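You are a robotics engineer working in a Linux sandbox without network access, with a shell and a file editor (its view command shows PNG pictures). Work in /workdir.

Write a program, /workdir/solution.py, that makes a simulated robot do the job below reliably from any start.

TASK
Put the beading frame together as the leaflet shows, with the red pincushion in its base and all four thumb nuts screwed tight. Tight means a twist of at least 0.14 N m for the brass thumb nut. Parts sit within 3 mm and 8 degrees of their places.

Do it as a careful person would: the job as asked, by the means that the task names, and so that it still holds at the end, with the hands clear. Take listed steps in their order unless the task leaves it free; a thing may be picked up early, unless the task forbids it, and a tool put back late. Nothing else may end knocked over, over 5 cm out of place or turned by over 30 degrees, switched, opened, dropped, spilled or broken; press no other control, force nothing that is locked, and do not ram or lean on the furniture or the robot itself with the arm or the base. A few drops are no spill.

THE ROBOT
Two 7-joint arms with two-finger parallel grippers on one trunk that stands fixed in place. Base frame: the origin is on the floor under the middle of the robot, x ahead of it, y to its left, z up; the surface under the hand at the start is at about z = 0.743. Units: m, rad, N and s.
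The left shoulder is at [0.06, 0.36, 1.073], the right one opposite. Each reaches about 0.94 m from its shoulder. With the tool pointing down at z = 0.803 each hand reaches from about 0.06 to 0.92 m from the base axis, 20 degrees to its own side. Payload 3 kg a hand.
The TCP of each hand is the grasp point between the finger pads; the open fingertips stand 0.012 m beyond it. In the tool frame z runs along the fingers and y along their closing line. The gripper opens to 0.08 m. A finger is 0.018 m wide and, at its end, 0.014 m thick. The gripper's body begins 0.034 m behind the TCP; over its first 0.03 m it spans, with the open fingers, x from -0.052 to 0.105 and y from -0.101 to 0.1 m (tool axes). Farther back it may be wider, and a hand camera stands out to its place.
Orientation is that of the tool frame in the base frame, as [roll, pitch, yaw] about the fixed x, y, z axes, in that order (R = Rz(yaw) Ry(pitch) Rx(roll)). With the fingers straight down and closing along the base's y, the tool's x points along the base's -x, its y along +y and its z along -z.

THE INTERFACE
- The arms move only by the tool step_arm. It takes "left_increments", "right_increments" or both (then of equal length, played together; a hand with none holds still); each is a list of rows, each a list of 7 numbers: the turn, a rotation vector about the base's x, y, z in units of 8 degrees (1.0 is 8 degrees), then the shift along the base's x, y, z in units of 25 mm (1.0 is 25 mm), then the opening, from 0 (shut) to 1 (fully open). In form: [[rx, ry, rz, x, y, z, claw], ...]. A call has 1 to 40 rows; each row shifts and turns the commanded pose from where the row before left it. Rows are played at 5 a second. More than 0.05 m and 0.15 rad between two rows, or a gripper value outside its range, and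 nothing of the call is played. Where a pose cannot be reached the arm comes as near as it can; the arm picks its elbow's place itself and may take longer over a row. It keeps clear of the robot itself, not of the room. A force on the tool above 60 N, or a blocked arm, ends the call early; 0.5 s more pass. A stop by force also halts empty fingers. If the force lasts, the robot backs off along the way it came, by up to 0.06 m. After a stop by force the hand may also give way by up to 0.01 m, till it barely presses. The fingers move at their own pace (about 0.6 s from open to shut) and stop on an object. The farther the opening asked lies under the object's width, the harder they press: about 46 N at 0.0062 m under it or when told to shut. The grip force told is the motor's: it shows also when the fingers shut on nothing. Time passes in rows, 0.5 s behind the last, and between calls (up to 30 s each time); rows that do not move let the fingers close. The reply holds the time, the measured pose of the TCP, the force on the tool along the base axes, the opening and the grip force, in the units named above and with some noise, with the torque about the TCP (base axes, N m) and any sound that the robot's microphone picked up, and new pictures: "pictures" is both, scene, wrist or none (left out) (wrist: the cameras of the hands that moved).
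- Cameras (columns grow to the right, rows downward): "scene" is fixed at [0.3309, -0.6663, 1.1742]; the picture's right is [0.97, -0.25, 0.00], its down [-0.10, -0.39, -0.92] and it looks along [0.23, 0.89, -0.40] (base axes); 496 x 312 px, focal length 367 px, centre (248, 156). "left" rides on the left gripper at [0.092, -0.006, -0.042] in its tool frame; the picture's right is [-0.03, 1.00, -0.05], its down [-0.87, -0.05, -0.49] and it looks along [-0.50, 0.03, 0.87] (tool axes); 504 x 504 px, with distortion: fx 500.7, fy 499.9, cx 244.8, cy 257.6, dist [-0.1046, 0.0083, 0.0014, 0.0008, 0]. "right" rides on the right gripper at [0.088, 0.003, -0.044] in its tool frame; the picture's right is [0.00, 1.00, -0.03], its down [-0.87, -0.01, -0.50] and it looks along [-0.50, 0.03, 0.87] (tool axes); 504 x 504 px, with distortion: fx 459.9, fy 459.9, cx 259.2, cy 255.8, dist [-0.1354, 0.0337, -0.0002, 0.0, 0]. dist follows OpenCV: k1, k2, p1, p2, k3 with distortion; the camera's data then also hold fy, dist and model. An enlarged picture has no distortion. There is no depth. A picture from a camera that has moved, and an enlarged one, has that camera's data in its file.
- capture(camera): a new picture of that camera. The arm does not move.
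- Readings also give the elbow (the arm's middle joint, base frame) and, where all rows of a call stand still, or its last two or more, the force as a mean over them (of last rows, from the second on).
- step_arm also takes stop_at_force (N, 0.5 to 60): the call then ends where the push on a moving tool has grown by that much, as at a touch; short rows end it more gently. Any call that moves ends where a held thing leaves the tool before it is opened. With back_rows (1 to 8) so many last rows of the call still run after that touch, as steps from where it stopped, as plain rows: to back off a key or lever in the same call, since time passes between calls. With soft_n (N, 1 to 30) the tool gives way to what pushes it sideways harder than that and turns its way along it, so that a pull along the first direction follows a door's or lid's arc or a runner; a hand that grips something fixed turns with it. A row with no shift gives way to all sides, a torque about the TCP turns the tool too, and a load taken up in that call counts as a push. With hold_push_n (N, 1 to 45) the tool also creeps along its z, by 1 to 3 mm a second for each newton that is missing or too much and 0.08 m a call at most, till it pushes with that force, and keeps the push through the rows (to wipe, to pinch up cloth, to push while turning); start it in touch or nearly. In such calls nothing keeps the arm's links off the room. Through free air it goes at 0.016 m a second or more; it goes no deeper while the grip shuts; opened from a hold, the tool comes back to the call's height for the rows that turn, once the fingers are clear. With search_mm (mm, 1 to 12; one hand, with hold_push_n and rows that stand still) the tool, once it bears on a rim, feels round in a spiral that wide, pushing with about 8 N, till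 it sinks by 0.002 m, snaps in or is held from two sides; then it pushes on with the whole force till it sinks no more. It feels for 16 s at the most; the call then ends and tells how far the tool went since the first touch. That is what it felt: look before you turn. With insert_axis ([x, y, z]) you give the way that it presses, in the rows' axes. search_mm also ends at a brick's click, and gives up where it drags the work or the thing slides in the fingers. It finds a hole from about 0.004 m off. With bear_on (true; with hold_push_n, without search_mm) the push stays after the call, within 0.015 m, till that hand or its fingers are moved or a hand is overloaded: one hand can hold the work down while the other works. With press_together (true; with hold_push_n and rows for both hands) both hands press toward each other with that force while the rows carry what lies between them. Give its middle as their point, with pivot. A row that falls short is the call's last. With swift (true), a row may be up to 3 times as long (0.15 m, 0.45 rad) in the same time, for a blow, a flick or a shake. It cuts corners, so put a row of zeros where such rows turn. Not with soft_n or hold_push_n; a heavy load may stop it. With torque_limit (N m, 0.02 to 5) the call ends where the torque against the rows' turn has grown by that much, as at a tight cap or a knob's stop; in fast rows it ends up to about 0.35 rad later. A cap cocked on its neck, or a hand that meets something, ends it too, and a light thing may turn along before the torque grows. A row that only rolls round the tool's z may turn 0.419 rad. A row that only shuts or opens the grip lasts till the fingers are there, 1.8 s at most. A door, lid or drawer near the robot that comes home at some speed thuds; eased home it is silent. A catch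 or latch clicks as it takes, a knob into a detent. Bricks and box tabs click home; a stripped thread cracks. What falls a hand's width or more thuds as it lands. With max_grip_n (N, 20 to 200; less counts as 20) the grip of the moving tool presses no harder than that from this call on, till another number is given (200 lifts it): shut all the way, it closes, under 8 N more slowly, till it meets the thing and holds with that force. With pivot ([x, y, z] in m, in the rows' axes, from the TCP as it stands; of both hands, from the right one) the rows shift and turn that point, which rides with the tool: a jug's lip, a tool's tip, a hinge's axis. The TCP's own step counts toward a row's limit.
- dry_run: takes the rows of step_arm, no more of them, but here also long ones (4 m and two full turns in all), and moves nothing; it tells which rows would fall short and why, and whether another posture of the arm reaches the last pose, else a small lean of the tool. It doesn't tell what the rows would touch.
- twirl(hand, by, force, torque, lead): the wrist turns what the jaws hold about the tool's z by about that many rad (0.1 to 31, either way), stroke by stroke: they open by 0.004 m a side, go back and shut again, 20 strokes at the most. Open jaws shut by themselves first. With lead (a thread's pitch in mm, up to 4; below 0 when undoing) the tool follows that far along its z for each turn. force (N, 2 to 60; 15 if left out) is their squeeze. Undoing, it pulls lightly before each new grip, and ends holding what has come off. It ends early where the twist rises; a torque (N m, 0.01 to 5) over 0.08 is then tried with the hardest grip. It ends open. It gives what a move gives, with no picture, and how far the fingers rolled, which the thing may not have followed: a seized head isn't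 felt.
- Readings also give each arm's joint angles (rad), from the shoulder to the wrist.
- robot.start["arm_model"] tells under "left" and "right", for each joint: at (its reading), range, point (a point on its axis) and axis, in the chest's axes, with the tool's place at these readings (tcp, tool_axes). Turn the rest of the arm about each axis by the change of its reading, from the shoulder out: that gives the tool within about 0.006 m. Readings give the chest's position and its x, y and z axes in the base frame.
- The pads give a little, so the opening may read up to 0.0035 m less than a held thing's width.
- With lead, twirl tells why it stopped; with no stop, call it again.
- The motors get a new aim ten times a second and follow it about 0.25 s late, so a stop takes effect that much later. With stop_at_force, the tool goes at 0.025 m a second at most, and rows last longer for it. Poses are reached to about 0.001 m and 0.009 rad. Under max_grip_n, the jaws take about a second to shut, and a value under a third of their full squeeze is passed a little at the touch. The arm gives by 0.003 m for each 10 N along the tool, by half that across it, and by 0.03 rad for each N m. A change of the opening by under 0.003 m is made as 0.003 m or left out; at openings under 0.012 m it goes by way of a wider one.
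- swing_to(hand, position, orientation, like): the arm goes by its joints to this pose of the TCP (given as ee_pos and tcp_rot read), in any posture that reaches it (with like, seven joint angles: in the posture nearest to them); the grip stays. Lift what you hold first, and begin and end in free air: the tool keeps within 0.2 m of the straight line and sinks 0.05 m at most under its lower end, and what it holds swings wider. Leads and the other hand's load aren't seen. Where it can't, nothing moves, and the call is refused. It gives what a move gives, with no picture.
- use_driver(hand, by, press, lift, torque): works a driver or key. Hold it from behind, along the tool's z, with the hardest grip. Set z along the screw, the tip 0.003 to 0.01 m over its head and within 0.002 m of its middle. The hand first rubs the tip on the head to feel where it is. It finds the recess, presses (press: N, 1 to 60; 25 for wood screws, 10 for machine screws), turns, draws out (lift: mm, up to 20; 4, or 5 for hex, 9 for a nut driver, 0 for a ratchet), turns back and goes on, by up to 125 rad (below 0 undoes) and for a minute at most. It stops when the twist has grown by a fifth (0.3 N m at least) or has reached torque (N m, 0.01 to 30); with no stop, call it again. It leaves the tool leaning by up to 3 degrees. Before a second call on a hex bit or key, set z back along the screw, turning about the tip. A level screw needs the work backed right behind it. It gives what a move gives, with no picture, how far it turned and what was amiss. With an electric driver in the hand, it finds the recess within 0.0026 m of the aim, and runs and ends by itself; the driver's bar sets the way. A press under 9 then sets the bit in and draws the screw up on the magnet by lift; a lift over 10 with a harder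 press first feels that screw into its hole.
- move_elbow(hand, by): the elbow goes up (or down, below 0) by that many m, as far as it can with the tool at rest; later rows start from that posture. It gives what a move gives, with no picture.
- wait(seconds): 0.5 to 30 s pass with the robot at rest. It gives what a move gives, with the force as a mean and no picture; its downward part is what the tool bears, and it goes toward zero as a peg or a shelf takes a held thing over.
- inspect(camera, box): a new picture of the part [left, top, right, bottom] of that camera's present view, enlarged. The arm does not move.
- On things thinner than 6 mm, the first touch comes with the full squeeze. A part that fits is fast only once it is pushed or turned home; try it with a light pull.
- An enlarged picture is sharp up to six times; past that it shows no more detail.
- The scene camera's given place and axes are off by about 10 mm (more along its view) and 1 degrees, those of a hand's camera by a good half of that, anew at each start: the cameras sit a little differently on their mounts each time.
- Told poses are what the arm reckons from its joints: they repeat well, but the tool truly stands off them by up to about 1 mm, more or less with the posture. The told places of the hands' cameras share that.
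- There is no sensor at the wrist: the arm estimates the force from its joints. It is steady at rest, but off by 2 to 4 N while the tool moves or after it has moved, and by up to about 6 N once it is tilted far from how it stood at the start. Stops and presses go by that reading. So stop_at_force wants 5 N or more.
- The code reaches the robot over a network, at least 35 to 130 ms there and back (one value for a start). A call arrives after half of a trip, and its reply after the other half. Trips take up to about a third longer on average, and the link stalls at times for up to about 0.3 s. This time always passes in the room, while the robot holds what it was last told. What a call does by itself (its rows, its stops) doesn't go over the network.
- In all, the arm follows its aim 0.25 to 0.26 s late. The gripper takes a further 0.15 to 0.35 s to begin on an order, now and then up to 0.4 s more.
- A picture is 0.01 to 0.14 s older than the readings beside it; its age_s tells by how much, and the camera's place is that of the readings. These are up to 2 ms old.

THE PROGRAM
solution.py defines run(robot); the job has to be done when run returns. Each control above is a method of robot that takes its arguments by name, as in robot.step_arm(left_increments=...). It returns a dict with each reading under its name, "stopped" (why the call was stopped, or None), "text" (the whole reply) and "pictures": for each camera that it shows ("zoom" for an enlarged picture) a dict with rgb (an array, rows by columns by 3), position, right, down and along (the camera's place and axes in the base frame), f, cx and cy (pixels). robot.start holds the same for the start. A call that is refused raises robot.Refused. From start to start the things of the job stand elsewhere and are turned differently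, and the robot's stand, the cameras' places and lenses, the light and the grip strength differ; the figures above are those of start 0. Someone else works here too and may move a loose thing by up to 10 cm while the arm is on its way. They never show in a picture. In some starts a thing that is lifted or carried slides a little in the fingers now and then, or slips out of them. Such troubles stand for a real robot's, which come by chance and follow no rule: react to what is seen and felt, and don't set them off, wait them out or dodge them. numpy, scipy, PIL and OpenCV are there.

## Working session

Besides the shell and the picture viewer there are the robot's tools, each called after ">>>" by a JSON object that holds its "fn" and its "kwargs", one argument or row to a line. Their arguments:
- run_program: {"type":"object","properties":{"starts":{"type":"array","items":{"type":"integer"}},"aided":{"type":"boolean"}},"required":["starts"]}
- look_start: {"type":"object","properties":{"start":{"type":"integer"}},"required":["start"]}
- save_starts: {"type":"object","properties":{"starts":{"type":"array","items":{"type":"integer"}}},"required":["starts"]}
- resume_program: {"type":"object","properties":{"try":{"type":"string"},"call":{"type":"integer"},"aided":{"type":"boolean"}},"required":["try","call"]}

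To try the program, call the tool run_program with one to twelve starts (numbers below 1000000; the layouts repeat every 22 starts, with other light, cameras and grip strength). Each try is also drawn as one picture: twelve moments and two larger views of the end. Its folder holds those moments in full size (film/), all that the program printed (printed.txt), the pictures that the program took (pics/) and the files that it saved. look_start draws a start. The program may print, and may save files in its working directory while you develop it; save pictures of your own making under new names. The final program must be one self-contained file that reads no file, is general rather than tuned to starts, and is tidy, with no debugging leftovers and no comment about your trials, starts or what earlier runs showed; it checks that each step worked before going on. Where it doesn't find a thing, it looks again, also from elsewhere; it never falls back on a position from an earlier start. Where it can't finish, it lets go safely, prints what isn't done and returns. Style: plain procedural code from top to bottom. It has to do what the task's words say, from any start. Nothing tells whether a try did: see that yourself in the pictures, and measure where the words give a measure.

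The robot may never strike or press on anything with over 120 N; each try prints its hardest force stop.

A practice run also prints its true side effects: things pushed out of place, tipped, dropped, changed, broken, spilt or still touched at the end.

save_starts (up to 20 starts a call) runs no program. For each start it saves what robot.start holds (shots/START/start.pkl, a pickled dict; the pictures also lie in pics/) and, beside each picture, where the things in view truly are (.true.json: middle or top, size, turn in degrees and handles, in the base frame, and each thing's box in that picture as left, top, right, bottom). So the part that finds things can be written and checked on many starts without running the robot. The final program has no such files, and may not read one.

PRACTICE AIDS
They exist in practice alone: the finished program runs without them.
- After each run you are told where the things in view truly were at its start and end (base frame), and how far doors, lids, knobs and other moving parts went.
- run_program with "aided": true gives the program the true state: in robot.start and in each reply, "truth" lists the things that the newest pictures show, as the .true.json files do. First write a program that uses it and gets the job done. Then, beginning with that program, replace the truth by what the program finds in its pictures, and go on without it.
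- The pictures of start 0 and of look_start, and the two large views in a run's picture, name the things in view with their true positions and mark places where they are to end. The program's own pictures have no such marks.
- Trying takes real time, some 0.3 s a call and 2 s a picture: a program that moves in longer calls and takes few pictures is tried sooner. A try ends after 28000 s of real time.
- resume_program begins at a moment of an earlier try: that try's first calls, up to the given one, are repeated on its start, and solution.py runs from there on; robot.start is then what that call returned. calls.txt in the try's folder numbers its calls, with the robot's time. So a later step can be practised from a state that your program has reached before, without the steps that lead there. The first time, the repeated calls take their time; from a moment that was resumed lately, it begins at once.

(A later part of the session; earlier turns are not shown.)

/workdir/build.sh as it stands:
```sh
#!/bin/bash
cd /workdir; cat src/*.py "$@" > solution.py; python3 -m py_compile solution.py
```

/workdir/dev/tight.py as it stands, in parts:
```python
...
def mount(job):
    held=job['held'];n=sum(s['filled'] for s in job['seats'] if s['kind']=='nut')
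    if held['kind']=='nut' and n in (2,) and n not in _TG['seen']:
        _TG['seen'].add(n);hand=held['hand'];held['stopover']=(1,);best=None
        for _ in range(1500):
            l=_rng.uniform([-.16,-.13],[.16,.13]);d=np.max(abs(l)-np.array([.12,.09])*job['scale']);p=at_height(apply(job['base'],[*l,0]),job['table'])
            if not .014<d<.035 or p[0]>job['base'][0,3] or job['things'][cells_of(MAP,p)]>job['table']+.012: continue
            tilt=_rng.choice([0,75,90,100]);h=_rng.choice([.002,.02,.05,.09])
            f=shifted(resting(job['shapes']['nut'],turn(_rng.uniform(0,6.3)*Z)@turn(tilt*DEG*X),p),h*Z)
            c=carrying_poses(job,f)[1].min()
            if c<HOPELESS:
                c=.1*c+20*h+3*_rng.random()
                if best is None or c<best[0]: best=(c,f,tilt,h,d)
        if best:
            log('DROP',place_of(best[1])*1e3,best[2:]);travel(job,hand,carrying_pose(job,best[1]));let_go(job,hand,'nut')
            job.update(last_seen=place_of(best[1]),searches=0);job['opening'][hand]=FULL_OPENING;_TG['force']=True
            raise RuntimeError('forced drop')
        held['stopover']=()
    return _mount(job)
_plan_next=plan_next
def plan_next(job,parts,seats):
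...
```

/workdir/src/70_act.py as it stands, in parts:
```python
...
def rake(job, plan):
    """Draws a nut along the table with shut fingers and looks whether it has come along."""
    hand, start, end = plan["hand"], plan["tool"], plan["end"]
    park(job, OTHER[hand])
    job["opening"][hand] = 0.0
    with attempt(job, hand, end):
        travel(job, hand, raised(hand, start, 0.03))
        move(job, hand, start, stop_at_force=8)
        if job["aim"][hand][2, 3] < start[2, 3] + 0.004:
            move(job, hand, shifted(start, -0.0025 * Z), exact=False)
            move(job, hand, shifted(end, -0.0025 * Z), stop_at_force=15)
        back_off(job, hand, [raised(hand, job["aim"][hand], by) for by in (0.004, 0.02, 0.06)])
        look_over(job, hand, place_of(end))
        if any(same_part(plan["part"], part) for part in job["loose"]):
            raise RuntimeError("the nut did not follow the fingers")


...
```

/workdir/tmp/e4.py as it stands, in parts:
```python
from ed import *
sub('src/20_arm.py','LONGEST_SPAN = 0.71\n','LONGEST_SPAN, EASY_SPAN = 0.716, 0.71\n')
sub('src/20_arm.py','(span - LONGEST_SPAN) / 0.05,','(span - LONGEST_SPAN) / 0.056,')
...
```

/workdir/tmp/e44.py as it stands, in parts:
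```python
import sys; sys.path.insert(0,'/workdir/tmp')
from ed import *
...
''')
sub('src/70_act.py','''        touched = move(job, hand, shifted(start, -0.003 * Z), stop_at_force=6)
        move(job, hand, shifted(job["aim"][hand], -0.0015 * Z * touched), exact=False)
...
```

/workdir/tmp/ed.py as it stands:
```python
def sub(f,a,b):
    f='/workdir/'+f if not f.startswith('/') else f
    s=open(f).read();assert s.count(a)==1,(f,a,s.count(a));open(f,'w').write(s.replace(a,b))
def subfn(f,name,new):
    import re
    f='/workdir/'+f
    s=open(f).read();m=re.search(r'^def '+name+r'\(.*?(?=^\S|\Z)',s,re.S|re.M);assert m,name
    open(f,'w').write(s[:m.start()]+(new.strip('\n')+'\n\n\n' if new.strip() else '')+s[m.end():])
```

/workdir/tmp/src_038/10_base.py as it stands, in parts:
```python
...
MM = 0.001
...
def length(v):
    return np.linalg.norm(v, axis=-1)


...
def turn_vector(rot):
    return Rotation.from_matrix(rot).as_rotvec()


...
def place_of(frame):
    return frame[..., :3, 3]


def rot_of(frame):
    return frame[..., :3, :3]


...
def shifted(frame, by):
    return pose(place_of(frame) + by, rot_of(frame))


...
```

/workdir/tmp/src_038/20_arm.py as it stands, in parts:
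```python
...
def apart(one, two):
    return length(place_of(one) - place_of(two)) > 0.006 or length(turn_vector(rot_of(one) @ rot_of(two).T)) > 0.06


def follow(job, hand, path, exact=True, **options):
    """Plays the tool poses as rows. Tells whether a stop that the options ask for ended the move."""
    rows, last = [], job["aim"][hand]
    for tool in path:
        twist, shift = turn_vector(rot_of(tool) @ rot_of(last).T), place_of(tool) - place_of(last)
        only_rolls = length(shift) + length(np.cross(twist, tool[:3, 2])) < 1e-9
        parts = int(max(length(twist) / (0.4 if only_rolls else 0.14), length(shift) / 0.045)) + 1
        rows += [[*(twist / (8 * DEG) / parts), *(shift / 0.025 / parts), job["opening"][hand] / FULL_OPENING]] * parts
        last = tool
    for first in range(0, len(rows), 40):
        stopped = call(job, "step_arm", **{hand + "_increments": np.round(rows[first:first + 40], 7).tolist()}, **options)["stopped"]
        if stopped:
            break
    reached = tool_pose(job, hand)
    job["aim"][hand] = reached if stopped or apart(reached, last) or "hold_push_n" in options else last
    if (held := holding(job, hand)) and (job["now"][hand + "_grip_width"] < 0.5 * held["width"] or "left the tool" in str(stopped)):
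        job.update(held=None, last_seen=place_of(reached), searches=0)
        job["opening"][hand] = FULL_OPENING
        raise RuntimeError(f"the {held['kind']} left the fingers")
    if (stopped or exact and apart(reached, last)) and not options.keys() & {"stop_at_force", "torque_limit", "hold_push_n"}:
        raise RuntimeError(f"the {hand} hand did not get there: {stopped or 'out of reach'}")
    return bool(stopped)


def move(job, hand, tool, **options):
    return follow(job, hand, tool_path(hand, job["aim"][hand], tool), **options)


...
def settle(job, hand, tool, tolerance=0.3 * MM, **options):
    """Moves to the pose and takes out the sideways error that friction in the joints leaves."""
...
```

```bash
cd /workdir && cat > tmp/e45.py <<'EOF'
import sys; sys.path.insert(0,'/workdir/tmp')
from ed import *
subfn('src/20_arm.py','apart','''def apart(one, two, distance=0.006):
    return length(place_of(one) - place_of(two)) > distance or length(turn_vector(rot_of(one) @ rot_of(two).T)) > 0.06
''')
sub('src/20_arm.py','exact and apart(reached, last))','exact and apart(reached, last, 0.01))')
sub('src/70_act.py','''        move(job, hand, start, stop_at_force=8)
''','''        if not settle(job, hand, shifted(start, 0.015 * Z), MM, stop_at_force=8):
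            move(job, hand, start, stop_at_force=8)
''')
sub('dev/tight.py',"        if best:\n","        held['stopover']=()\n        if best:\n")
EOF
python tmp/e45.py; ./build.sh; cat src/40_fit.py; sed -n 1,94p src/55_find.py
```

```text
# ---------------------------------------------------------------- fitting shapes to the edges in pictures

MIX = np.float32([[1 / 3, 1 / 3, 1 / 3], [1.3, -1.3, 0], [0.5, 0.5, -1]])


def shades(view, blur):
    """Brightness and two colour differences, blurred by about that many pixels."""
    level = int(np.clip(np.round(2 * np.log2(max(blur, 0.1) / 0.7)), 0, 7))
    cache = view.setdefault("shades", {})
    if level not in cache:
        cache[level] = cv2.GaussianBlur(cv2.transform(np.float32(view["rgb"]), MIX), (0, 0), 0.7 * 2 ** (level / 2))
    return cache[level]


def sample(image, pixels):
    flat = pixels.reshape(-1, 2).astype(np.float32)
    rows = np.resize(flat, (len(flat) // 1024 + 1, 1024, 2))
    values = cv2.remap(image, rows, None, cv2.INTER_LINEAR, borderMode=cv2.BORDER_REPLICATE)
    return values.reshape((-1,) + image.shape[2:])[:len(flat)].reshape(pixels.shape[:-1] + image.shape[2:])


def hidden(points, eye, solids):
    """Whether the solids block the way from the points to the eye."""
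    ways = np.multiply.outer(np.geomspace(1.2 * MM, 0.12, 26), unit(eye - points))
    return (distance_to(solids, points + ways) < -0.2 * MM).any(0)


def visible_edges(shape, frame, eye):
    """Edge samples that face the eye: their places, their sideways directions as seen from there, their kinds."""
    eye = apply(inverse(frame), eye)
    sight = unit(eye - shape["points"])
    first, second = (dot(normal, sight) for normal in shape["normals"])
    keep = np.flatnonzero(np.where(shape["kinds"] == OUTLINE, first * second < 0, np.maximum(first, second) > 0.1))
    keep = keep[~hidden(shape["points"][keep], eye, shape["solids"])]
    across = np.where((shape["kinds"] == OUTLINE)[:, None], sum(shape["normals"]), np.cross(shape["directions"], sight))
    across = unit(across - dot(across, sight)[:, None] * sight)
    corner = sum(shape["normals"])
    out = np.where((first * second < 0)[:, None], across * np.sign(dot(across, corner))[:, None], unit(corner))
    points = shape["points"] + (shape["kinds"] == ROUNDED)[:, None] * ROUNDING * (out - corner)
    return apply(frame, points[keep]), rotate(frame, across[keep]), shape["kinds"][keep]


def measure_edges(view, points, across, kinds, reach):
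    """How far sideways of each sample the picture shows an edge, and how plainly (0 to 1)."""
    pixel = np.median(length(points - place_of(view["frame"]))) / view["f"]
    reach = max(reach, 1.5 * pixel)
    blur = max(0.7 * pixel, reach / 7)
    offsets = np.linspace(-1.2, 1.2, 25) * reach
    along = unit(np.cross(across, points - place_of(view["frame"])))[:, None] * blur
    line = points[:, None] + across[:, None] * offsets[:, None]
    image = shades(view, blur / pixel)
    step = across[:, None] * blur
    a, b, c, d = (sample(image, project(view, line + i * step + j * along)) for i in (-1, 1) for j in (-1, 1))
    change, drift = (c + d - a - b) / 2, (b + d - a - c) / 2
    strength = np.where((kinds == RIM)[:, None], change[..., 0], length(change)) - 0.7 * length(drift)
    before, middle, after = strength[:, :-2], strength[:, 1:-1], strength[:, 2:]
    plain = np.where((middle >= before) & (middle > after), np.maximum(middle, 0), 0)
    plain = plain ** 2 / (plain ** 2 + 7.0 ** 2)
    best = np.arange(len(points)), (plain * np.maximum(middle, 0) ** 0.25 * np.exp(-(offsets[1:-1] / reach) ** 2)).argmax(1)
    fine = (after[best] - before[best]) / np.maximum(2 * (2 * middle[best] - before[best] - after[best]), 1e-6)
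    return offsets[1:-1][best[1]] + np.clip(fine, -0.5, 0.5) * 0.1 * reach, plain[best], pixel


def collect_edges(views, shape, frame, reach, covers=()):
    """Per view: (view, places, sideways directions, offsets, plainness, pixel size) of the shape's edges."""
    found = []
    for view in views:
        eye = place_of(view["frame"])
        points, across, kinds = visible_edges(shape, frame, eye)
        keep = shows(view, points)
        for solids, where in covers:
            keep[keep] = ~hidden(apply(inverse(where), points[keep]), apply(inverse(where), eye), solids)
        if keep.sum() > 5:
            found.append((view, points[keep], across[keep], *measure_edges(view, points[keep], across[keep], kinds[keep], reach)))
    return found


def robust_step(rows, offsets, weights, noise, slack, drift):
    """Least squares that discounts outliers and keeps drift + step within about slack."""
    step = np.zeros(rows.shape[1])
    for widen in (3, 2, 1, 1):
        trust = weights / noise ** 2 / (1 + ((offsets - rows @ step) / (widen * noise)) ** 2) ** 2 / 6
        step = np.linalg.solve(rows.T @ (rows * trust[:, None]) + np.diag(slack ** -2.0),
                               rows.T @ (trust * offsets) - drift / slack ** 2)
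    return step


def motion_rows(points, across, frame):
    """How a turn and shift of the frame, in its own axes, moves each point sideways."""
    return np.c_[np.cross(points - place_of(frame), across) @ rot_of(frame), across @ rot_of(frame)]


def fit(views, shape, guess, reaches, slack, covers=(), pivot=np.eye(4)):
    """Refines a pose, by about slack in the pivot's axes. Gives it and the share of edges that the pictures confirm."""
    frame, drift = guess, np.zeros(6)
    for reach in reaches:
        found = collect_edges(views, shape, frame, reach * MM, covers)
        if not found:
            return guess, 0.0
        points, across, offsets, plain = (np.concatenate([edges[k] for edges in found]) for k in (1, 2, 3, 4))
        noise = np.concatenate([np.full(len(edges[1]), max(0.3 * reach * MM, 0.5 * edges[5])) for edges in found])
        rows = motion_rows(points, across, frame @ pivot)
        step = robust_step(rows, offsets, plain, noise, np.asarray(slack), drift)
        frame, drift = nudged(frame @ pivot, step) @ inverse(pivot), drift + step
    return frame, float(np.mean(plain * np.exp(-0.5 * ((offsets - rows @ step) / (1.3 * noise)) ** 2)))


def peaks(image, spacing, count):
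    rows, columns = np.nonzero(image == ndimage.maximum_filter(image, spacing))
    order = np.argsort(-image[rows, columns])[:count]
    return rows[order], columns[order]


def dark_spots(view, width, z, count=40):
    """Places of the small dark spots in a picture, taken to lie at height z, and their contrast."""
    blur = 0.3 * width * view["f"] * -view["frame"][2, 2] / (view["frame"][2, 3] - z)
    light = cv2.GaussianBlur(np.log(view["rgb"].astype(np.float32).mean(-1) + 12), (0, 0), 0.6 * blur)
    size = 2 * int(2.8 * blur + 1) + 1
    depth = cv2.morphologyEx(light, cv2.MORPH_BLACKHAT, np.ones((size, size), np.uint8))
    for line in (np.ones((1, size)), np.ones((size, 1)), np.eye(size), np.eye(size)[::-1]):
        depth = np.minimum(depth, cv2.morphologyEx(light, cv2.MORPH_BLACKHAT, line.astype(np.uint8)))
    depth = cv2.GaussianBlur(depth, (0, 0), blur)
    rows, columns = peaks(depth, size, count)
    return on_level(view, np.c_[columns, rows], z), depth[rows, columns]


def spot_base(view):
    """A rough pose of the base from the pattern of its five sockets in one picture, and how plain that is."""
    spots, contrast = dark_spots(view, 12.5 * MM, NOMINAL_TABLE + 25 * MM)
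    half_angle = np.arctan2(65, 95)
    best = None, None, 0.0
    for (middle, centre), (_, corner) in itertools.permutations(enumerate(spots), 2):
        arm = corner - centre
        if 0.092 < length(arm) < 0.135:
            other = turn(-2 * half_angle * Z) @ arm
            gaps = length(spots - (centre + np.array([arm, -arm, other, -other]))[:, None])
            members = [middle, *gaps.argmin(1)]
            score = np.sort(contrast[members])[:3].mean() * np.exp(-(gaps.min(1).max() / 0.006) ** 2)
            if score > best[2]:
                best = pose(centre, turn((np.arctan2(arm[1], arm[0]) - half_angle) * Z)), length(arm) / 0.1151, score
    return best


def sight_sockets(view, base, scale):
    """Which of the base's sockets a picture shows, and where they are in the camera's frame."""
    sockets = np.array([hole[1] for hole in DRAWINGS["base"]["holes"]]) * MM * scale
    spots, contrast = dark_spots(view, 12.5 * MM, base[2, 3])
    misses = spots - apply(base, sockets)[:, None]
    merit = contrast * np.exp(-(length(misses) / 0.025) ** 2)
    seen = (merit.max(1) > 0.05) & in_picture(view, project(view, spots[merit.argmax(1)]), 15)
    if seen.sum() < 3:
        return None
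    pixels = project(view, spots[merit.argmax(1)][seen])
    change = least_squares(lambda c: np.r_[(project(view, apply(nudged(base, c), sockets[seen])) - pixels).ravel(), 30 * c],
                           np.zeros(6)).x
    frame, score = fit([dict(view)], rims_only(make_shape(DRAWINGS["base"], scale)), nudged(base, change), (3, 2, 1, 1), [0.05] * 6)
    return (seen, apply(inverse(view["frame"]) @ frame, sockets[seen])) if score > 0.55 else None


def calibrate(job, views, base):
    """Finds how both hand cameras truly sit, the base's pose and the kit's scale from pictures of the base."""
    sockets, scale = np.array([hole[1] for hole in DRAWINGS["base"]["holes"]]) * MM, 0.965
    sightings = [(view, *found) for view in views if (found := sight_sockets(view, base, scale))]
    if any(sum(view["hand"] == hand for view, *_ in sightings) < 5 for hand in HANDS):
        return False
    errors = {hand: np.eye(4) for hand in HANDS}
    # Unknowns: the base and its scale, each hand's camera mount and joint offsets, and a little jitter per picture.
    slack = np.r_[1e-6, 1e-6, [0.05] * 5, np.tile([0.02] * 6 + [0.0015] * 6, 2),
                  np.tile([0.0002] * 3 + [0.0001] * 3, len(sightings))]
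    for noise in (20, 5, 3, 2, 2):
        rows, offsets = [], []
        for index, (view, seen, local) in enumerate(sightings):
            camera, first = view["told"] @ errors[view["hand"]], 7 + 12 * HANDS.index(view["hand"])
            points = apply(base, sockets[seen] * scale)
            for axis in rot_of(camera).T[:2]:
                across = unit(np.cross(rotate(camera, local), axis))
                block = np.zeros((len(points), len(slack)))
                block[:, :7] = np.c_[motion_rows(points, across, base), dot(points - place_of(base), across)]
                for column in (first, 31 + 6 * index):
                    block[:, column:column + 6] = -motion_rows(points, across, camera)
                for joint, (direction, pivot) in enumerate(view["joints"][:6]):
                    block[:, first + 6 + joint] = -dot(np.cross(direction, points - pivot), across)
                rows.append(block)
                offsets.append(dot(apply(camera, local) - points, across))
        step = robust_step(np.vstack(rows), np.concatenate(offsets), 5000.0, noise * MM, slack, 0)
        errors = {hand: nudged(errors[hand], step[7 + 12 * k:13 + 12 * k]) for k, hand in enumerate(HANDS)}
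        base, scale = nudged(base, step[:6]), scale * (1 + step[6])
    for view in views:
        view["frame"] = view["told"] @ errors[view["hand"]]
    job.update(mount_error=errors, base=base, scale=scale, table=base[2, 3] - 26 * MM * scale,
               shapes={kind: make_shape(drawing, scale, skin=True) for kind, drawing in DRAWINGS.items()})
    return True


def only(shape, keep):
    """The shape with some of its edge samples."""
    return {**shape, **{key: shape[key][keep] for key in ("points", "directions", "kinds")},
            "normals": tuple(normal[keep] for normal in shape["normals"])}


def rims_only(shape):
    return only(shape, shape["kinds"] == RIM)


# ---------------------------------------------------------------- finding the parts

# The ways a part can rest: its turn from upright in degrees, and the number of headings worth trying.
RESTS = {"cushion": [(0, 1), (67, 16), (90, 16), (180, 1)], "leg": [(0, 24), (90, 60)], "slat": [(0, 120), (90, 120)],
         "roller": [(0, 180), (90, 180)], "base": [(0, 240)],
         "nut": [(0, 1), (180, 1), (90, 16), (40, 12), (140, 12)]}
# How far a fit may turn (rad) and shift (m) a part from its guess, in the part's own axes.
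SLACK = {kind: (*turns, 0.005, 0.005, 0.005) for kind, turns in (
    ("cushion", (0.04, 0.12, 0.01)), ("leg", (0.05, 0.05, 0.3)), ("slat", (0.05, 0.1, 0.1)),
    ("roller", (0.3, 0.1, 0.1)), ("nut", (0.1, 0.1, 0.01)), ("base", (1e-6, 1e-6, 0.05)))}
COUNTS = {"cushion": 1, "leg": 4, "slat": 2, "roller": 2, "nut": 4}
# How many turns about its own z leave a part looking the same; round parts are given 24.
FOLDS = {"cushion": 24, "leg": 4, "slat": 2, "roller": 2, "nut": 24, "base": 2}


def resting(shape, rot, place):
    """The pose in which the shape, so turned, stands on the place with its main body over it."""
    lowest = (shape["points"] @ rot[2]).min()
    return pose(place - (rot @ shape["solids"][0][1]) * [1, 1, 0] - lowest * Z, rot)


def middle_of(job, part):
    return apply(part["frame"], job["shapes"][part["kind"]]["solids"][0][1])


def edge_spectra(views, area, table, levels):
    """Per level, the Fourier transform of the edges that the pictures share there, as doubled angles."""
    total = [np.zeros((*area["counts"], 3), np.float32) for _ in levels]
    for view in views:
        to_picture = level_mapping(view, table, 1) @ area["mapping"]
        blur = 0.6 * area["cell"] * view["f"] / (view["frame"][2, 3] - table)
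        flat = warped(shades(dict(view), blur), to_picture, area["counts"])
        valid = cv2.erode(warped(view["open"], to_picture, area["counts"]), np.ones((5, 5)))
        slope = cv2.Sobel(flat, -1, 0, 1) / 4 + 1j * cv2.Sobel(flat, -1, 1, 0) / 4
        edge = (slope ** 2).sum(-1) / ((abs(slope) ** 2).sum(-1) + 14.0 ** 2) * valid
        field = np.float32(np.dstack([edge.real, edge.imag, valid]))
        for layer, z in zip(total, levels):
            layer += warped(field, inverse(to_picture) @ level_mapping(view, z, 1) @ area["mapping"], area["counts"])
    for index, layer in enumerate(total):
        total[index] = fft2((layer[..., 0] + 1j * layer[..., 1]) / (layer[..., 2] + np.float32(0.5)))
    return total


def match_outline(shape, rots, spectra, area, table, levels):
    """Poses in which the outline of the shape, as seen from above, best matches the shared edges."""
    best, source = np.zeros(area["counts"], np.float32), np.zeros(area["counts"], int)
    frames = []
    for rot in rots:
        frame = resting(shape, rot, table * Z)
        points, across, _ = visible_edges(shape, frame, np.array([0.01, 0.02, 50]))
        level = abs(points[:, 2] - np.quantile(points[:, 2], 0.3)) < 0.009
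        points, across = points[level], across[level]
        stencil, cells = np.zeros(area["counts"], np.complex64), points[:, :2] / area["cell"]
        for corner in grid([0, 1], [0, 1]):
            near = np.floor(cells).astype(int) + corner
            np.add.at(stencil, tuple((near % area["counts"]).T),
                      np.prod(1 - abs(cells - near), axis=1) * (across[:, 0] + 1j * across[:, 1]) ** 2 / len(points))
        stencil = np.conj(fft2(stencil))
        for spectrum, rise in zip(spectra, levels - np.median(points[:, 2])):
            if -0.003 < rise < 0.032:
                score = ifft2(spectrum * stencil).real
                source[score > best] = len(frames)
                best = np.maximum(best, score)
                frames.append(shifted(frame, rise * Z))
    return [(best[cell], shifted(frames[source[cell]], at_height(area["corner"] + np.multiply(cell, area["cell"]), 0)))
            for cell in zip(*peaks(best, 9, 150))]


def match_studs(job, views, area):
    """Poses of legs that would stand under the thin upright steel things in the pictures."""
    total, count = np.zeros((2, *area["counts"]), np.float32)
    for view in views:
        size = 2 * int(0.007 * view["f"] / (view["frame"][2, 3] - job["table"] - 0.1)) + 1
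        yellow = cv2.GaussianBlur(np.log(np.float32(view["rgb"]) + 20) @ MIX[2], (0, 0), size / 12)
        steel = np.minimum(cv2.morphologyEx(yellow, cv2.MORPH_BLACKHAT, np.ones((size, size))), 0.25)
        for rise in (0.084, 0.09, 0.096, 0.102):
            mapping = level_mapping(view, job["table"] + rise * job["scale"]) @ area["mapping"]
            total += warped(steel * view["open"], mapping, area["counts"])
            count += warped(view["open"], mapping, area["counts"])
    places = cell_places(area)[peaks(total / (count + 3), 11, 12)]
    return [pose(at_height(place, job["table"] + 0.02 * job["scale"]), turn(heading * DEG * Z))
            for place in places for heading in (0, 30, 60)]


def redness(view):
    if "redness" not in view:
        red, green, blue = cv2.split(np.log(np.float32(view["rgb"]) + 10))
        view["redness"] = np.clip((red - green - 0.5 * abs(green - blue) - 0.35) / 0.3, 0, 1) * view["open"]
    return view["redness"]


def match_red(job, views, area):
    """The middles of the round red things that the pictures share."""
    rises, scores = np.array([0.015, 0.025, 0.035, 0.047]), []
```

```bash
cd /workdir && ./build.sh && wc -l solution.py && python -c "import ast;ast.parse(open('solution.py').read())" && md5sum solution.py && grep -n "open(\|pickle\|truth" solution.py | head
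```

```text
2298 solution.py
b3a8dd18b9dcd325448c7d92e3e9d926  solution.py
```

>>> {"fn": "run_program", "kwargs": {
  "starts": [300,301,302,303,304,305]
}}

```text
start 300: the program ran to its end; ended at 1707 s after 1117 calls; force stops 0; side effects: none; picture: runs/039_start300/film.png
truly, at the start (base frame, m): red pincushion middle [0.796, -0.172, 0.757], turned 61.0 degrees; frame leg middle [0.735, -0.088, 0.789], turned -17.0 degrees; frame leg middle [0.729, -0.142, 0.789], turned 84.0 degrees; frame leg middle [0.68, -0.083, 0.789], turned -6.0 degrees; frame leg middle [0.675, -0.137, 0.789], turned -111.0 degrees; side slat middle [0.707, 0.308, 0.759], turned -133.0 degrees; taped roller middle [0.75, 0.387, 0.765], turned 137.0 degrees; side slat middle [0.739, 0.342, 0.759], turned 47.0 degrees; taped roller middle [0.803, 0.411, 0.765], turned -43.0 degrees; brass thumb nut middle [0.552, -0.267, 0.74], turned 34.0 degrees; brass thumb nut middle [0.696, -0.337, 0.74], turned 48.0 degrees; brass thumb nut middle [0.528, -0.065, 0.74], turned -120.0 degrees; brass thumb nut middle [0.654, -0.193, 0.75], turned -126.0 degrees; purple flower trim middle [0.574, -0.398, 0.753], turned -59.0 degrees; nut board middle [0.661, -0.244, 0.738], turned -99.0 degrees; leg block middle [0.669, -0.109, 0.743], turned -96.0 degrees
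truly, at the end (base frame, m): red pincushion middle [0.677, 0.112, 0.768], turned 120.0 degrees; frame leg middle [0.708, 0.004, 0.795], turned -22.0 degrees; frame leg middle [0.588, 0.045, 0.795], turned 69.0 degrees; frame leg middle [0.766, 0.18, 0.795], turned -21.0 degrees; side slat middle [0.706, 0.2, 0.822], turned -109.0 degrees; taped roller middle [0.617, 0.132, 0.833], turned 71.0 degrees; side slat middle [0.648, 0.025, 0.822], turned 71.0 degrees; taped roller middle [0.737, 0.093, 0.833], turned -109.0 degrees; brass thumb nut middle [0.646, 0.22, 0.846], turned -158.0 degrees; brass thumb nut middle [0.588, 0.045, 0.846], turned 163.0 degrees; brass thumb nut middle [0.708, 0.004, 0.846], turned -45.0 degrees
A nut is down and has stood 0.23 N m or more three times.
A nut is down and has stood 0.23 N m or more three times.
A nut is down and has stood 0.23 N m or more three times.
A nut is down and has stood 0.23 N m or more three times.
The frame is together and its four nuts are tight.

start 301: the program ran to its end; ended at 2272 s after 1432 calls; force stops 0; side effects: none; picture: runs/039_start301/film.png
truly, at the start (base frame, m): red pincushion middle [0.398, 0.117, 0.76], turned 44.0 degrees; frame leg middle [0.653, 0.093, 0.791], turned -61.0 degrees; frame leg middle [0.668, 0.043, 0.791], turned 27.0 degrees; frame leg middle [0.603, 0.078, 0.791], turned 103.0 degrees; frame leg middle [0.618, 0.028, 0.791], turned -172.0 degrees; side slat middle [0.572, 0.505, 0.764], turned 105.0 degrees; taped roller middle [0.548, 0.591, 0.77], turned -170.0 degrees; side slat middle [0.557, 0.544, 0.764], turned -70.0 degrees; taped roller middle [0.539, 0.638, 0.77], turned 10.0 degrees; brass thumb nut middle [0.431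, 0.196, 0.744], turned 82.0 degrees; brass thumb nut middle [0.768, -0.072, 0.744], turned 96.0 degrees; brass thumb nut middle [0.578, -0.157, 0.75], turned 98.0 degrees; brass thumb nut middle [0.421, -0.032, 0.744], turned 82.0 degrees; glue bottle middle [0.334, 0.475, 0.825], turned 38.0 degrees; leg block middle [0.603, 0.05, 0.747], turned -73.0 degrees; nut board middle [0.649, -0.092, 0.743], turned -84.0 degrees
truly, at the end (base frame, m): red pincushion middle [0.645, 0.199, 0.77], turned -51.0 degrees; frame leg middle [0.57, 0.123, 0.796], turned -169.0 degrees; frame leg middle [0.72, 0.275, 0.796], turned 10.0 degrees; frame leg middle [0.547, 0.242, 0.796], turned 9.0 degrees; frame leg middle [0.743, 0.156, 0.796], turned 103.0 degrees; side slat middle [0.558, 0.182, 0.822], turned 10.0 degrees; taped roller middle [0.633, 0.258, 0.832], turned 10.0 degrees; side slat middle [0.731, 0.216, 0.822], turned -169.0 degrees; taped roller middle [0.656, 0.139, 0.832], turned -169.0 degrees; brass thumb nut middle [0.547, 0.242, 0.845], turned 7.0 degrees; brass thumb nut middle [0.57, 0.123, 0.845], turned 129.0 degrees; brass thumb nut middle [0.743, 0.156, 0.845], turned -6.0 degrees; brass thumb nut middle [0.72, 0.275, 0.845], turned 49.0 degrees
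Trouble: the nut has moved.
Trouble: the frame is not where it was.
A nut is down and has stood 0.24 N m or more three times.
Trouble: the nut is not where it was seen.
Trouble: the frame is not where it was.
A nut is down and has stood 0.22 N m or more three times.
Trouble: the left hand did not get there: out of reach.
Trouble: the left hand did not get there: out of reach.
Trouble: the left hand did not get there: out of reach.
Trouble: the left hand did not get there: out of reach.
Trouble: the left hand did not get there: out of reach.
Trouble: the left hand did not get there: out of reach.
Trouble: the left hand did not get there: out of reach.
Trouble: the left hand did not get there: out of reach.
Trouble: the left hand did not get there: out of reach.
Trouble: the left hand did not get there: out of reach.
Trouble: the left hand did not get there: out of reach.
Trouble: the frame is not where it was.
A nut is down and has stood 0.32 N m or more three times.
A nut is down and has stood 0.24 N m or more three times.
The frame is together and its four nuts are tight.

start 302: the program ran to its end; ended at 1965 s after 1170 calls; force stops 0; side effects: none; picture: runs/039_start302/film.png
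truly, at the start (base frame, m): red pincushion middle [0.82, -0.358, 0.765], turned -165.0 degrees; frame leg middle [0.763, -0.108, 0.797], turned 66.0 degrees; frame leg middle [0.741, -0.157, 0.797], turned 55.0 degrees; frame leg middle [0.714, -0.086, 0.797], turned -18.0 degrees; frame leg middle [0.692, -0.135, 0.797], turned 66.0 degrees; side slat middle [0.672, 0.286, 0.768], turned -88.0 degrees; taped roller middle [0.686, 0.381, 0.774], turned -179.0 degrees; side slat middle [0.67, 0.333, 0.768], turned 92.0 degrees; taped roller middle [0.668, 0.427, 0.774], turned 2.0 degrees; brass thumb nut middle [0.546, -0.089, 0.749], turned 127.0 degrees; brass thumb nut middle [0.65, -0.339, 0.749], turned 23.0 degrees; brass thumb nut middle [0.559, -0.311, 0.749], turned -26.0 degrees; brass thumb nut middle [0.758, -0.251, 0.749], turned -94.0 degrees; purple flower trim middle [0.562, -0.395, 0.763], turned -66.0 degrees; nut board middle [0.648, -0.237, 0.747], turned -111.0 degrees; pink flower trim middle [0.622, -0.409, 0.763], turned -29.0 degrees
truly, at the end (base frame, m): red pincushion middle [0.738, 0.121, 0.776], turned -114.0 degrees; frame leg middle [0.63, 0.095, 0.803], turned 48.0 degrees; frame leg middle [0.722, 0.011, 0.803], turned -42.0 degrees; frame leg middle [0.845, 0.147, 0.803], turned 44.0 degrees; side slat middle [0.677, 0.053, 0.83], turned -132.0 degrees; taped roller middle [0.692, 0.163, 0.84], turned -132.0 degrees; side slat middle [0.799, 0.188, 0.83], turned 48.0 degrees; taped roller middle [0.783, 0.078, 0.84], turned -132.0 degrees; brass thumb nut middle [0.753, 0.23, 0.853], turned 82.0 degrees; brass thumb nut middle [0.63, 0.095, 0.853], turned -64.0 degrees; brass thumb nut middle [0.845, 0.147, 0.853],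 turned -64.0 degrees; brass thumb nut middle [0.722, 0.011, 0.853], turned 109.0 degrees
A nut is down and has stood 0.22 N m or more three times.
A nut is down and has stood 0.27 N m or more three times.
A nut is down and has stood 0.27 N m or more three times.
Trouble: the frame is not where it was.
A nut is down and has stood 0.22 N m or more three times.
The frame is together and its four nuts are tight.

start 303: the program ran to its end; ended at 2046 s after 1360 calls; force stops 0; side effects: none; picture: runs/039_start303/film.png
truly, at the start (base frame, m): 
truly, at the end (base frame, m): red pincushion middle [0.722, 0.057, 0.782], turned -142.0 degrees; frame leg middle [0.636, -0.009, 0.809], turned 71.0 degrees; frame leg middle [0.691, 0.162, 0.809], turned -22.0 degrees; frame leg middle [0.809, 0.124, 0.809], turned 158.0 degrees; frame leg middle [0.753, -0.047, 0.809], turned 70.0 degrees; side slat middle [0.749, 0.143, 0.835], turned -108.0 degrees; taped roller middle [0.663, 0.076, 0.846], turned -108.0 degrees; side slat middle [0.695, -0.028, 0.835], turned 72.0 degrees; taped roller middle [0.781, 0.038, 0.846], turned -107.0 degrees; brass thumb nut middle [0.691, 0.162, 0.858], turned -54.0 degrees; brass thumb nut middle [0.636, -0.009, 0.858], turned 31.0 degrees; brass thumb nut middle [0.753, -0.047, 0.858], turned -30.0 degrees; brass thumb nut middle [0.809, 0.124, 0.858], turned 78.0 degrees
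Trouble: something kept the fingers from the roller.
Trouble: the roller lies otherwise than it seemed.
Trouble: the roller left the fingers.
A nut is down and has stood 0.25 N m or more three times.
A nut is down and has stood 0.23 N m or more three times.
A nut is down and has stood 0.24 N m or more three times.
A nut is down and has stood 0.22 N m or more three times.
The frame is together and its four nuts are tight.

start 304: the program ran to its end; ended at 1911 s after 1163 calls; force stops 0; side effects: none; picture: runs/039_start304/film.png
truly, at the start (base frame, m): red pincushion middle [0.517, 0.063, 0.761], turned 173.0 degrees; frame leg middle [0.784, -0.081, 0.793], turned 104.0 degrees; frame leg middle [0.79, -0.134, 0.793], turned 179.0 degrees; frame leg middle [0.731, -0.087, 0.793], turned 96.0 degrees; frame leg middle [0.737, -0.14, 0.793], turned 96.0 degrees; side slat middle [0.769, 0.265, 0.764], turned -71.0 degrees; taped roller middle [0.739, 0.35, 0.77], turned -154.0 degrees; side slat middle [0.734, 0.307, 0.764], turned 118.0 degrees; taped roller middle [0.719, 0.408, 0.77], turned 19.0 degrees; brass thumb nut middle [0.676, -0.258, 0.745], turned -81.0 degrees; brass thumb nut middle [0.712, -0.207, 0.754], turned 88.0 degrees; brass thumb nut middle [0.582, -0.262, 0.745], turned 150.0 degrees; brass thumb nut middle [0.584, -0.12, 0.745], turned 159.0 degrees; purple flower trim middle [0.668, -0.427, 0.759], turned -41.0 degrees; pink flower trim middle [0.731, -0.413, 0.759], turned -4.0 degrees; nut board middle [0.76, -0.263, 0.743], turned -92.0 degrees
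truly, at the end (base frame, m): red pincushion middle [0.7, 0.072, 0.772], turned 172.0 degrees; frame leg middle [0.631, 0.157, 0.798], turned 92.0 degrees; frame leg middle [0.645, -0.025, 0.798], turned -179.0 degrees; frame leg middle [0.755, 0.167, 0.798], turned 1.0 degrees; frame leg middle [0.77, -0.015, 0.798], turned -179.0 degrees; side slat middle [0.707, -0.02, 0.825], turned -86.0 degrees; taped roller middle [0.763, 0.076, 0.836], turned -86.0 degrees; side slat middle [0.693, 0.162, 0.825], turned 94.0 degrees; taped roller middle [0.639, 0.067, 0.836], turned -85.0 degrees; brass thumb nut middle [0.77, -0.015, 0.849], turned 87.0 degrees; brass thumb nut middle [0.645, -0.025, 0.849], turned -105.0 degrees; brass thumb nut middle [0.631, 0.157, 0.849], turned 180.0 degrees; brass thumb nut middle [0.755, 0.167, 0.849], turned 72.0 degrees
A nut is down and has stood 0.25 N m or more three times.
Trouble: something kept the fingers from the nut.
A nut is down and has stood 0.23 N m or more three times.
A nut is down and has stood 0.23 N m or more three times.
A nut is down and has stood 0.22 N m or more three times.
The frame is together and its four nuts are tight.

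start 305: the program ran to its end; ended at 2596 s after 1525 calls; force stops 0; side effects: none; picture: runs/039_start305/film.png
truly, at the start (base frame, m): red pincushion middle [0.609, 0.058, 0.772], turned -71.0 degrees; frame leg middle [0.837, -0.164, 0.805], turned -22.0 degrees; frame leg middle [0.828, -0.218, 0.805], turned -113.0 degrees; frame leg middle [0.783, -0.155, 0.805], turned -18.0 degrees; frame leg middle [0.774, -0.209, 0.805], turned 84.0 degrees; side slat middle [0.678, 0.268, 0.775], turned 25.0 degrees; taped roller middle [0.765, 0.311, 0.781], turned 130.0 degrees; side slat middle [0.737, 0.271, 0.775], turned 38.0 degrees; taped roller middle [0.792, 0.341, 0.781], turned -47.0 degrees; brass thumb nut middle [0.734, -0.365, 0.756], turned 51.0 degrees; brass thumb nut middle [0.602, -0.268, 0.756], turned -34.0 degrees; brass thumb nut middle [0.647, -0.388, 0.756], turned 106.0 degrees; brass thumb nut middle [0.753, -0.312, 0.756], turned 149.0 degrees; beading frame base middle [0.761, 0.018, 0.762], turned -96.0 degrees; bar board middle [0.74, 0.293, 0.759], turned -137.0 degrees; nut board middle [0.671, -0.32, 0.754], turned -103.0 degrees
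truly, at the end (base frame, m): red pincushion middle [0.761, 0.018, 0.783], turned 149.0 degrees; frame leg middle [0.812, -0.082, 0.811], turned -7.0 degrees; frame leg middle [0.685, -0.066, 0.811], turned -8.0 degrees; frame leg middle [0.708, 0.118, 0.811], turned -9.0 degrees; frame leg middle [0.835, 0.103, 0.811], turned -99.0 degrees; side slat middle [0.749, -0.074, 0.838], turned -97.0 degrees; taped roller middle [0.823, 0.011, 0.849], turned -97.0 degrees; side slat middle [0.772, 0.11, 0.838], turned -97.0 degrees; taped roller middle [0.698, 0.026, 0.849], turned -97.0 degrees; brass thumb nut middle [0.685, -0.066, 0.862], turned 98.0 degrees; brass thumb nut middle [0.835, 0.103, 0.862], turned -127.0 degrees; brass thumb nut middle [0.812, -0.082, 0.862], turned 86.0 degrees; brass thumb nut middle [0.708, 0.118, 0.862], turned 78.0 degrees
Trouble: the roller did not go home.
Trouble: the nut left the fingers.
A nut is down and has stood 0.28 N m or more three times.
A nut is down and has stood 0.24 N m or more three times.
A nut is down and has stood 0.32 N m or more three times.
Trouble: the nut did not go home.
Trouble: the nut did not go home.
Trouble: the nut did not go home.
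A nut is down and has stood 0.25 N m or more three times.
The frame is together and its four nuts are tight.
```

View /workdir/runs/039_start301/film.png

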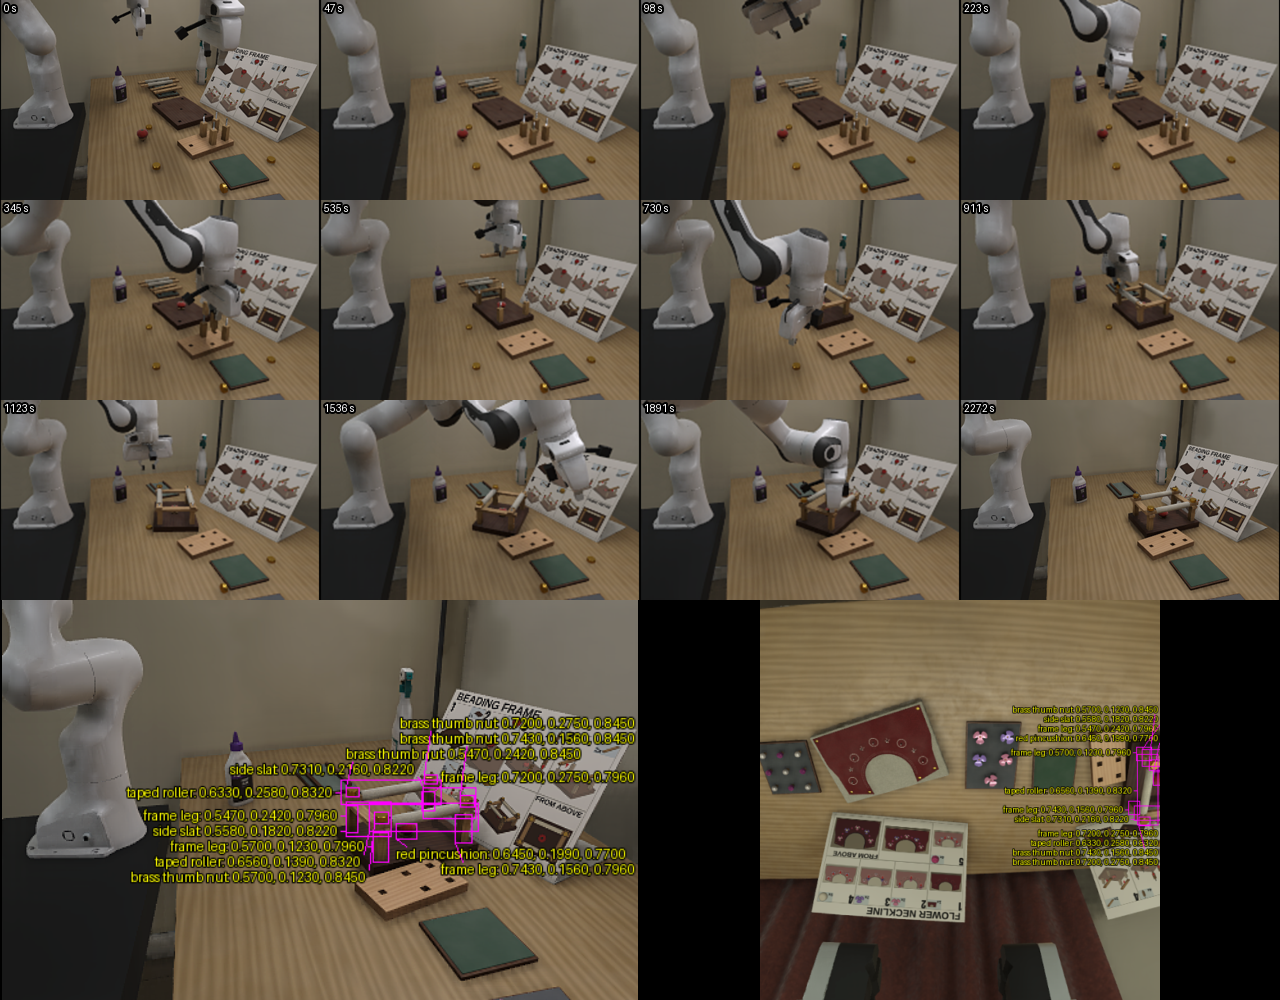

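View /workdir/runs/039_start305/film.png

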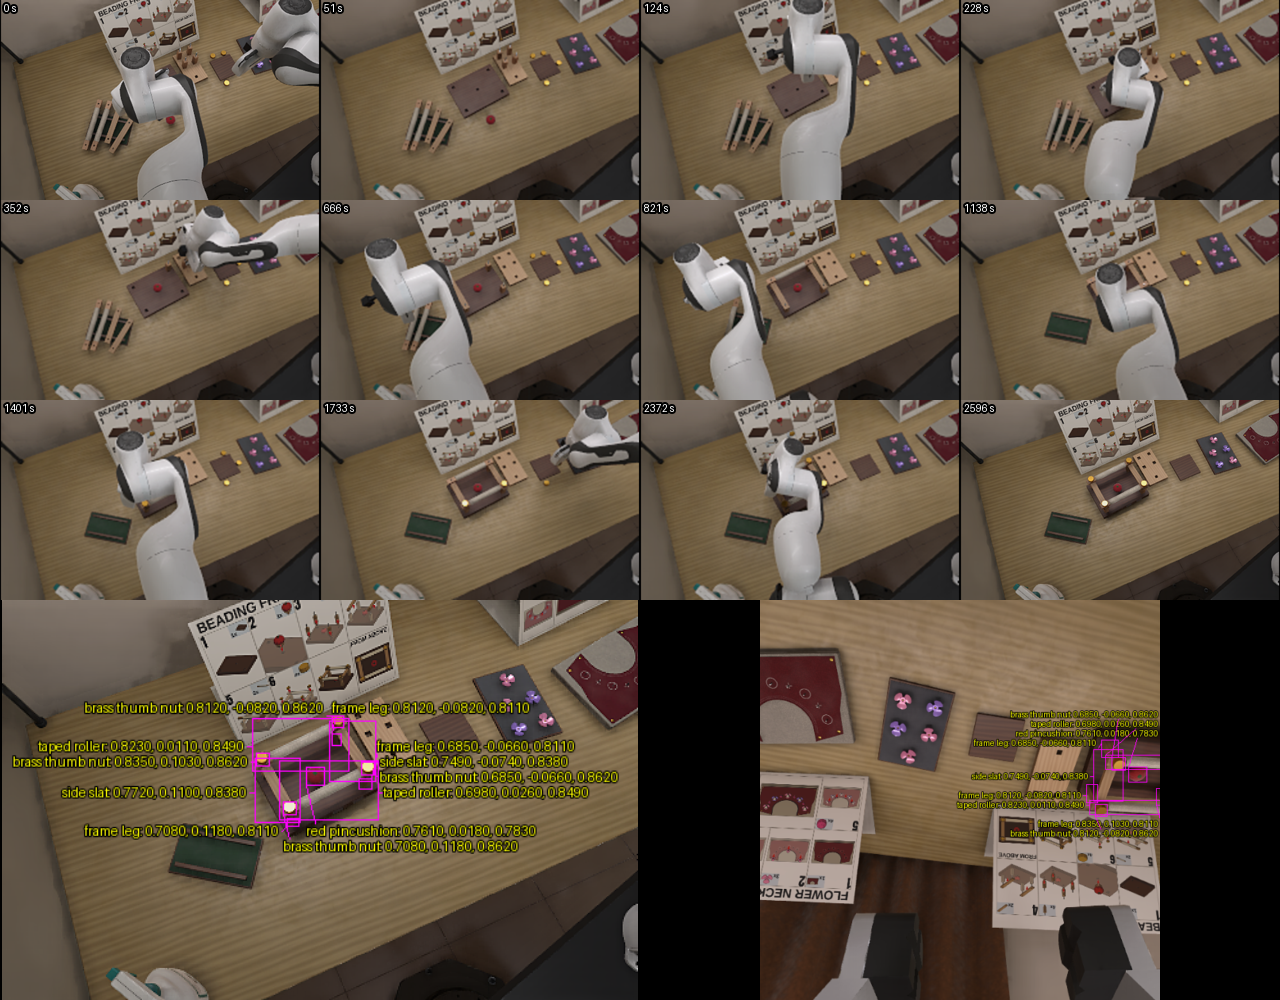

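```bash
cd /workdir && ls runs/039_start301 && grep -n -i "reach" runs/039_start301/calls.txt | head -30; sed -n 1,5p runs/039_start301/calls.txt | cut -c1-300
```

```text
calls.txt
film
film.png
pics
printed.txt
solution.py
1 1.4 s step_arm
2 2.7 s step_arm
3 5.7 s step_arm
4 8.4 s step_arm
5 9.8 s step_arm
```

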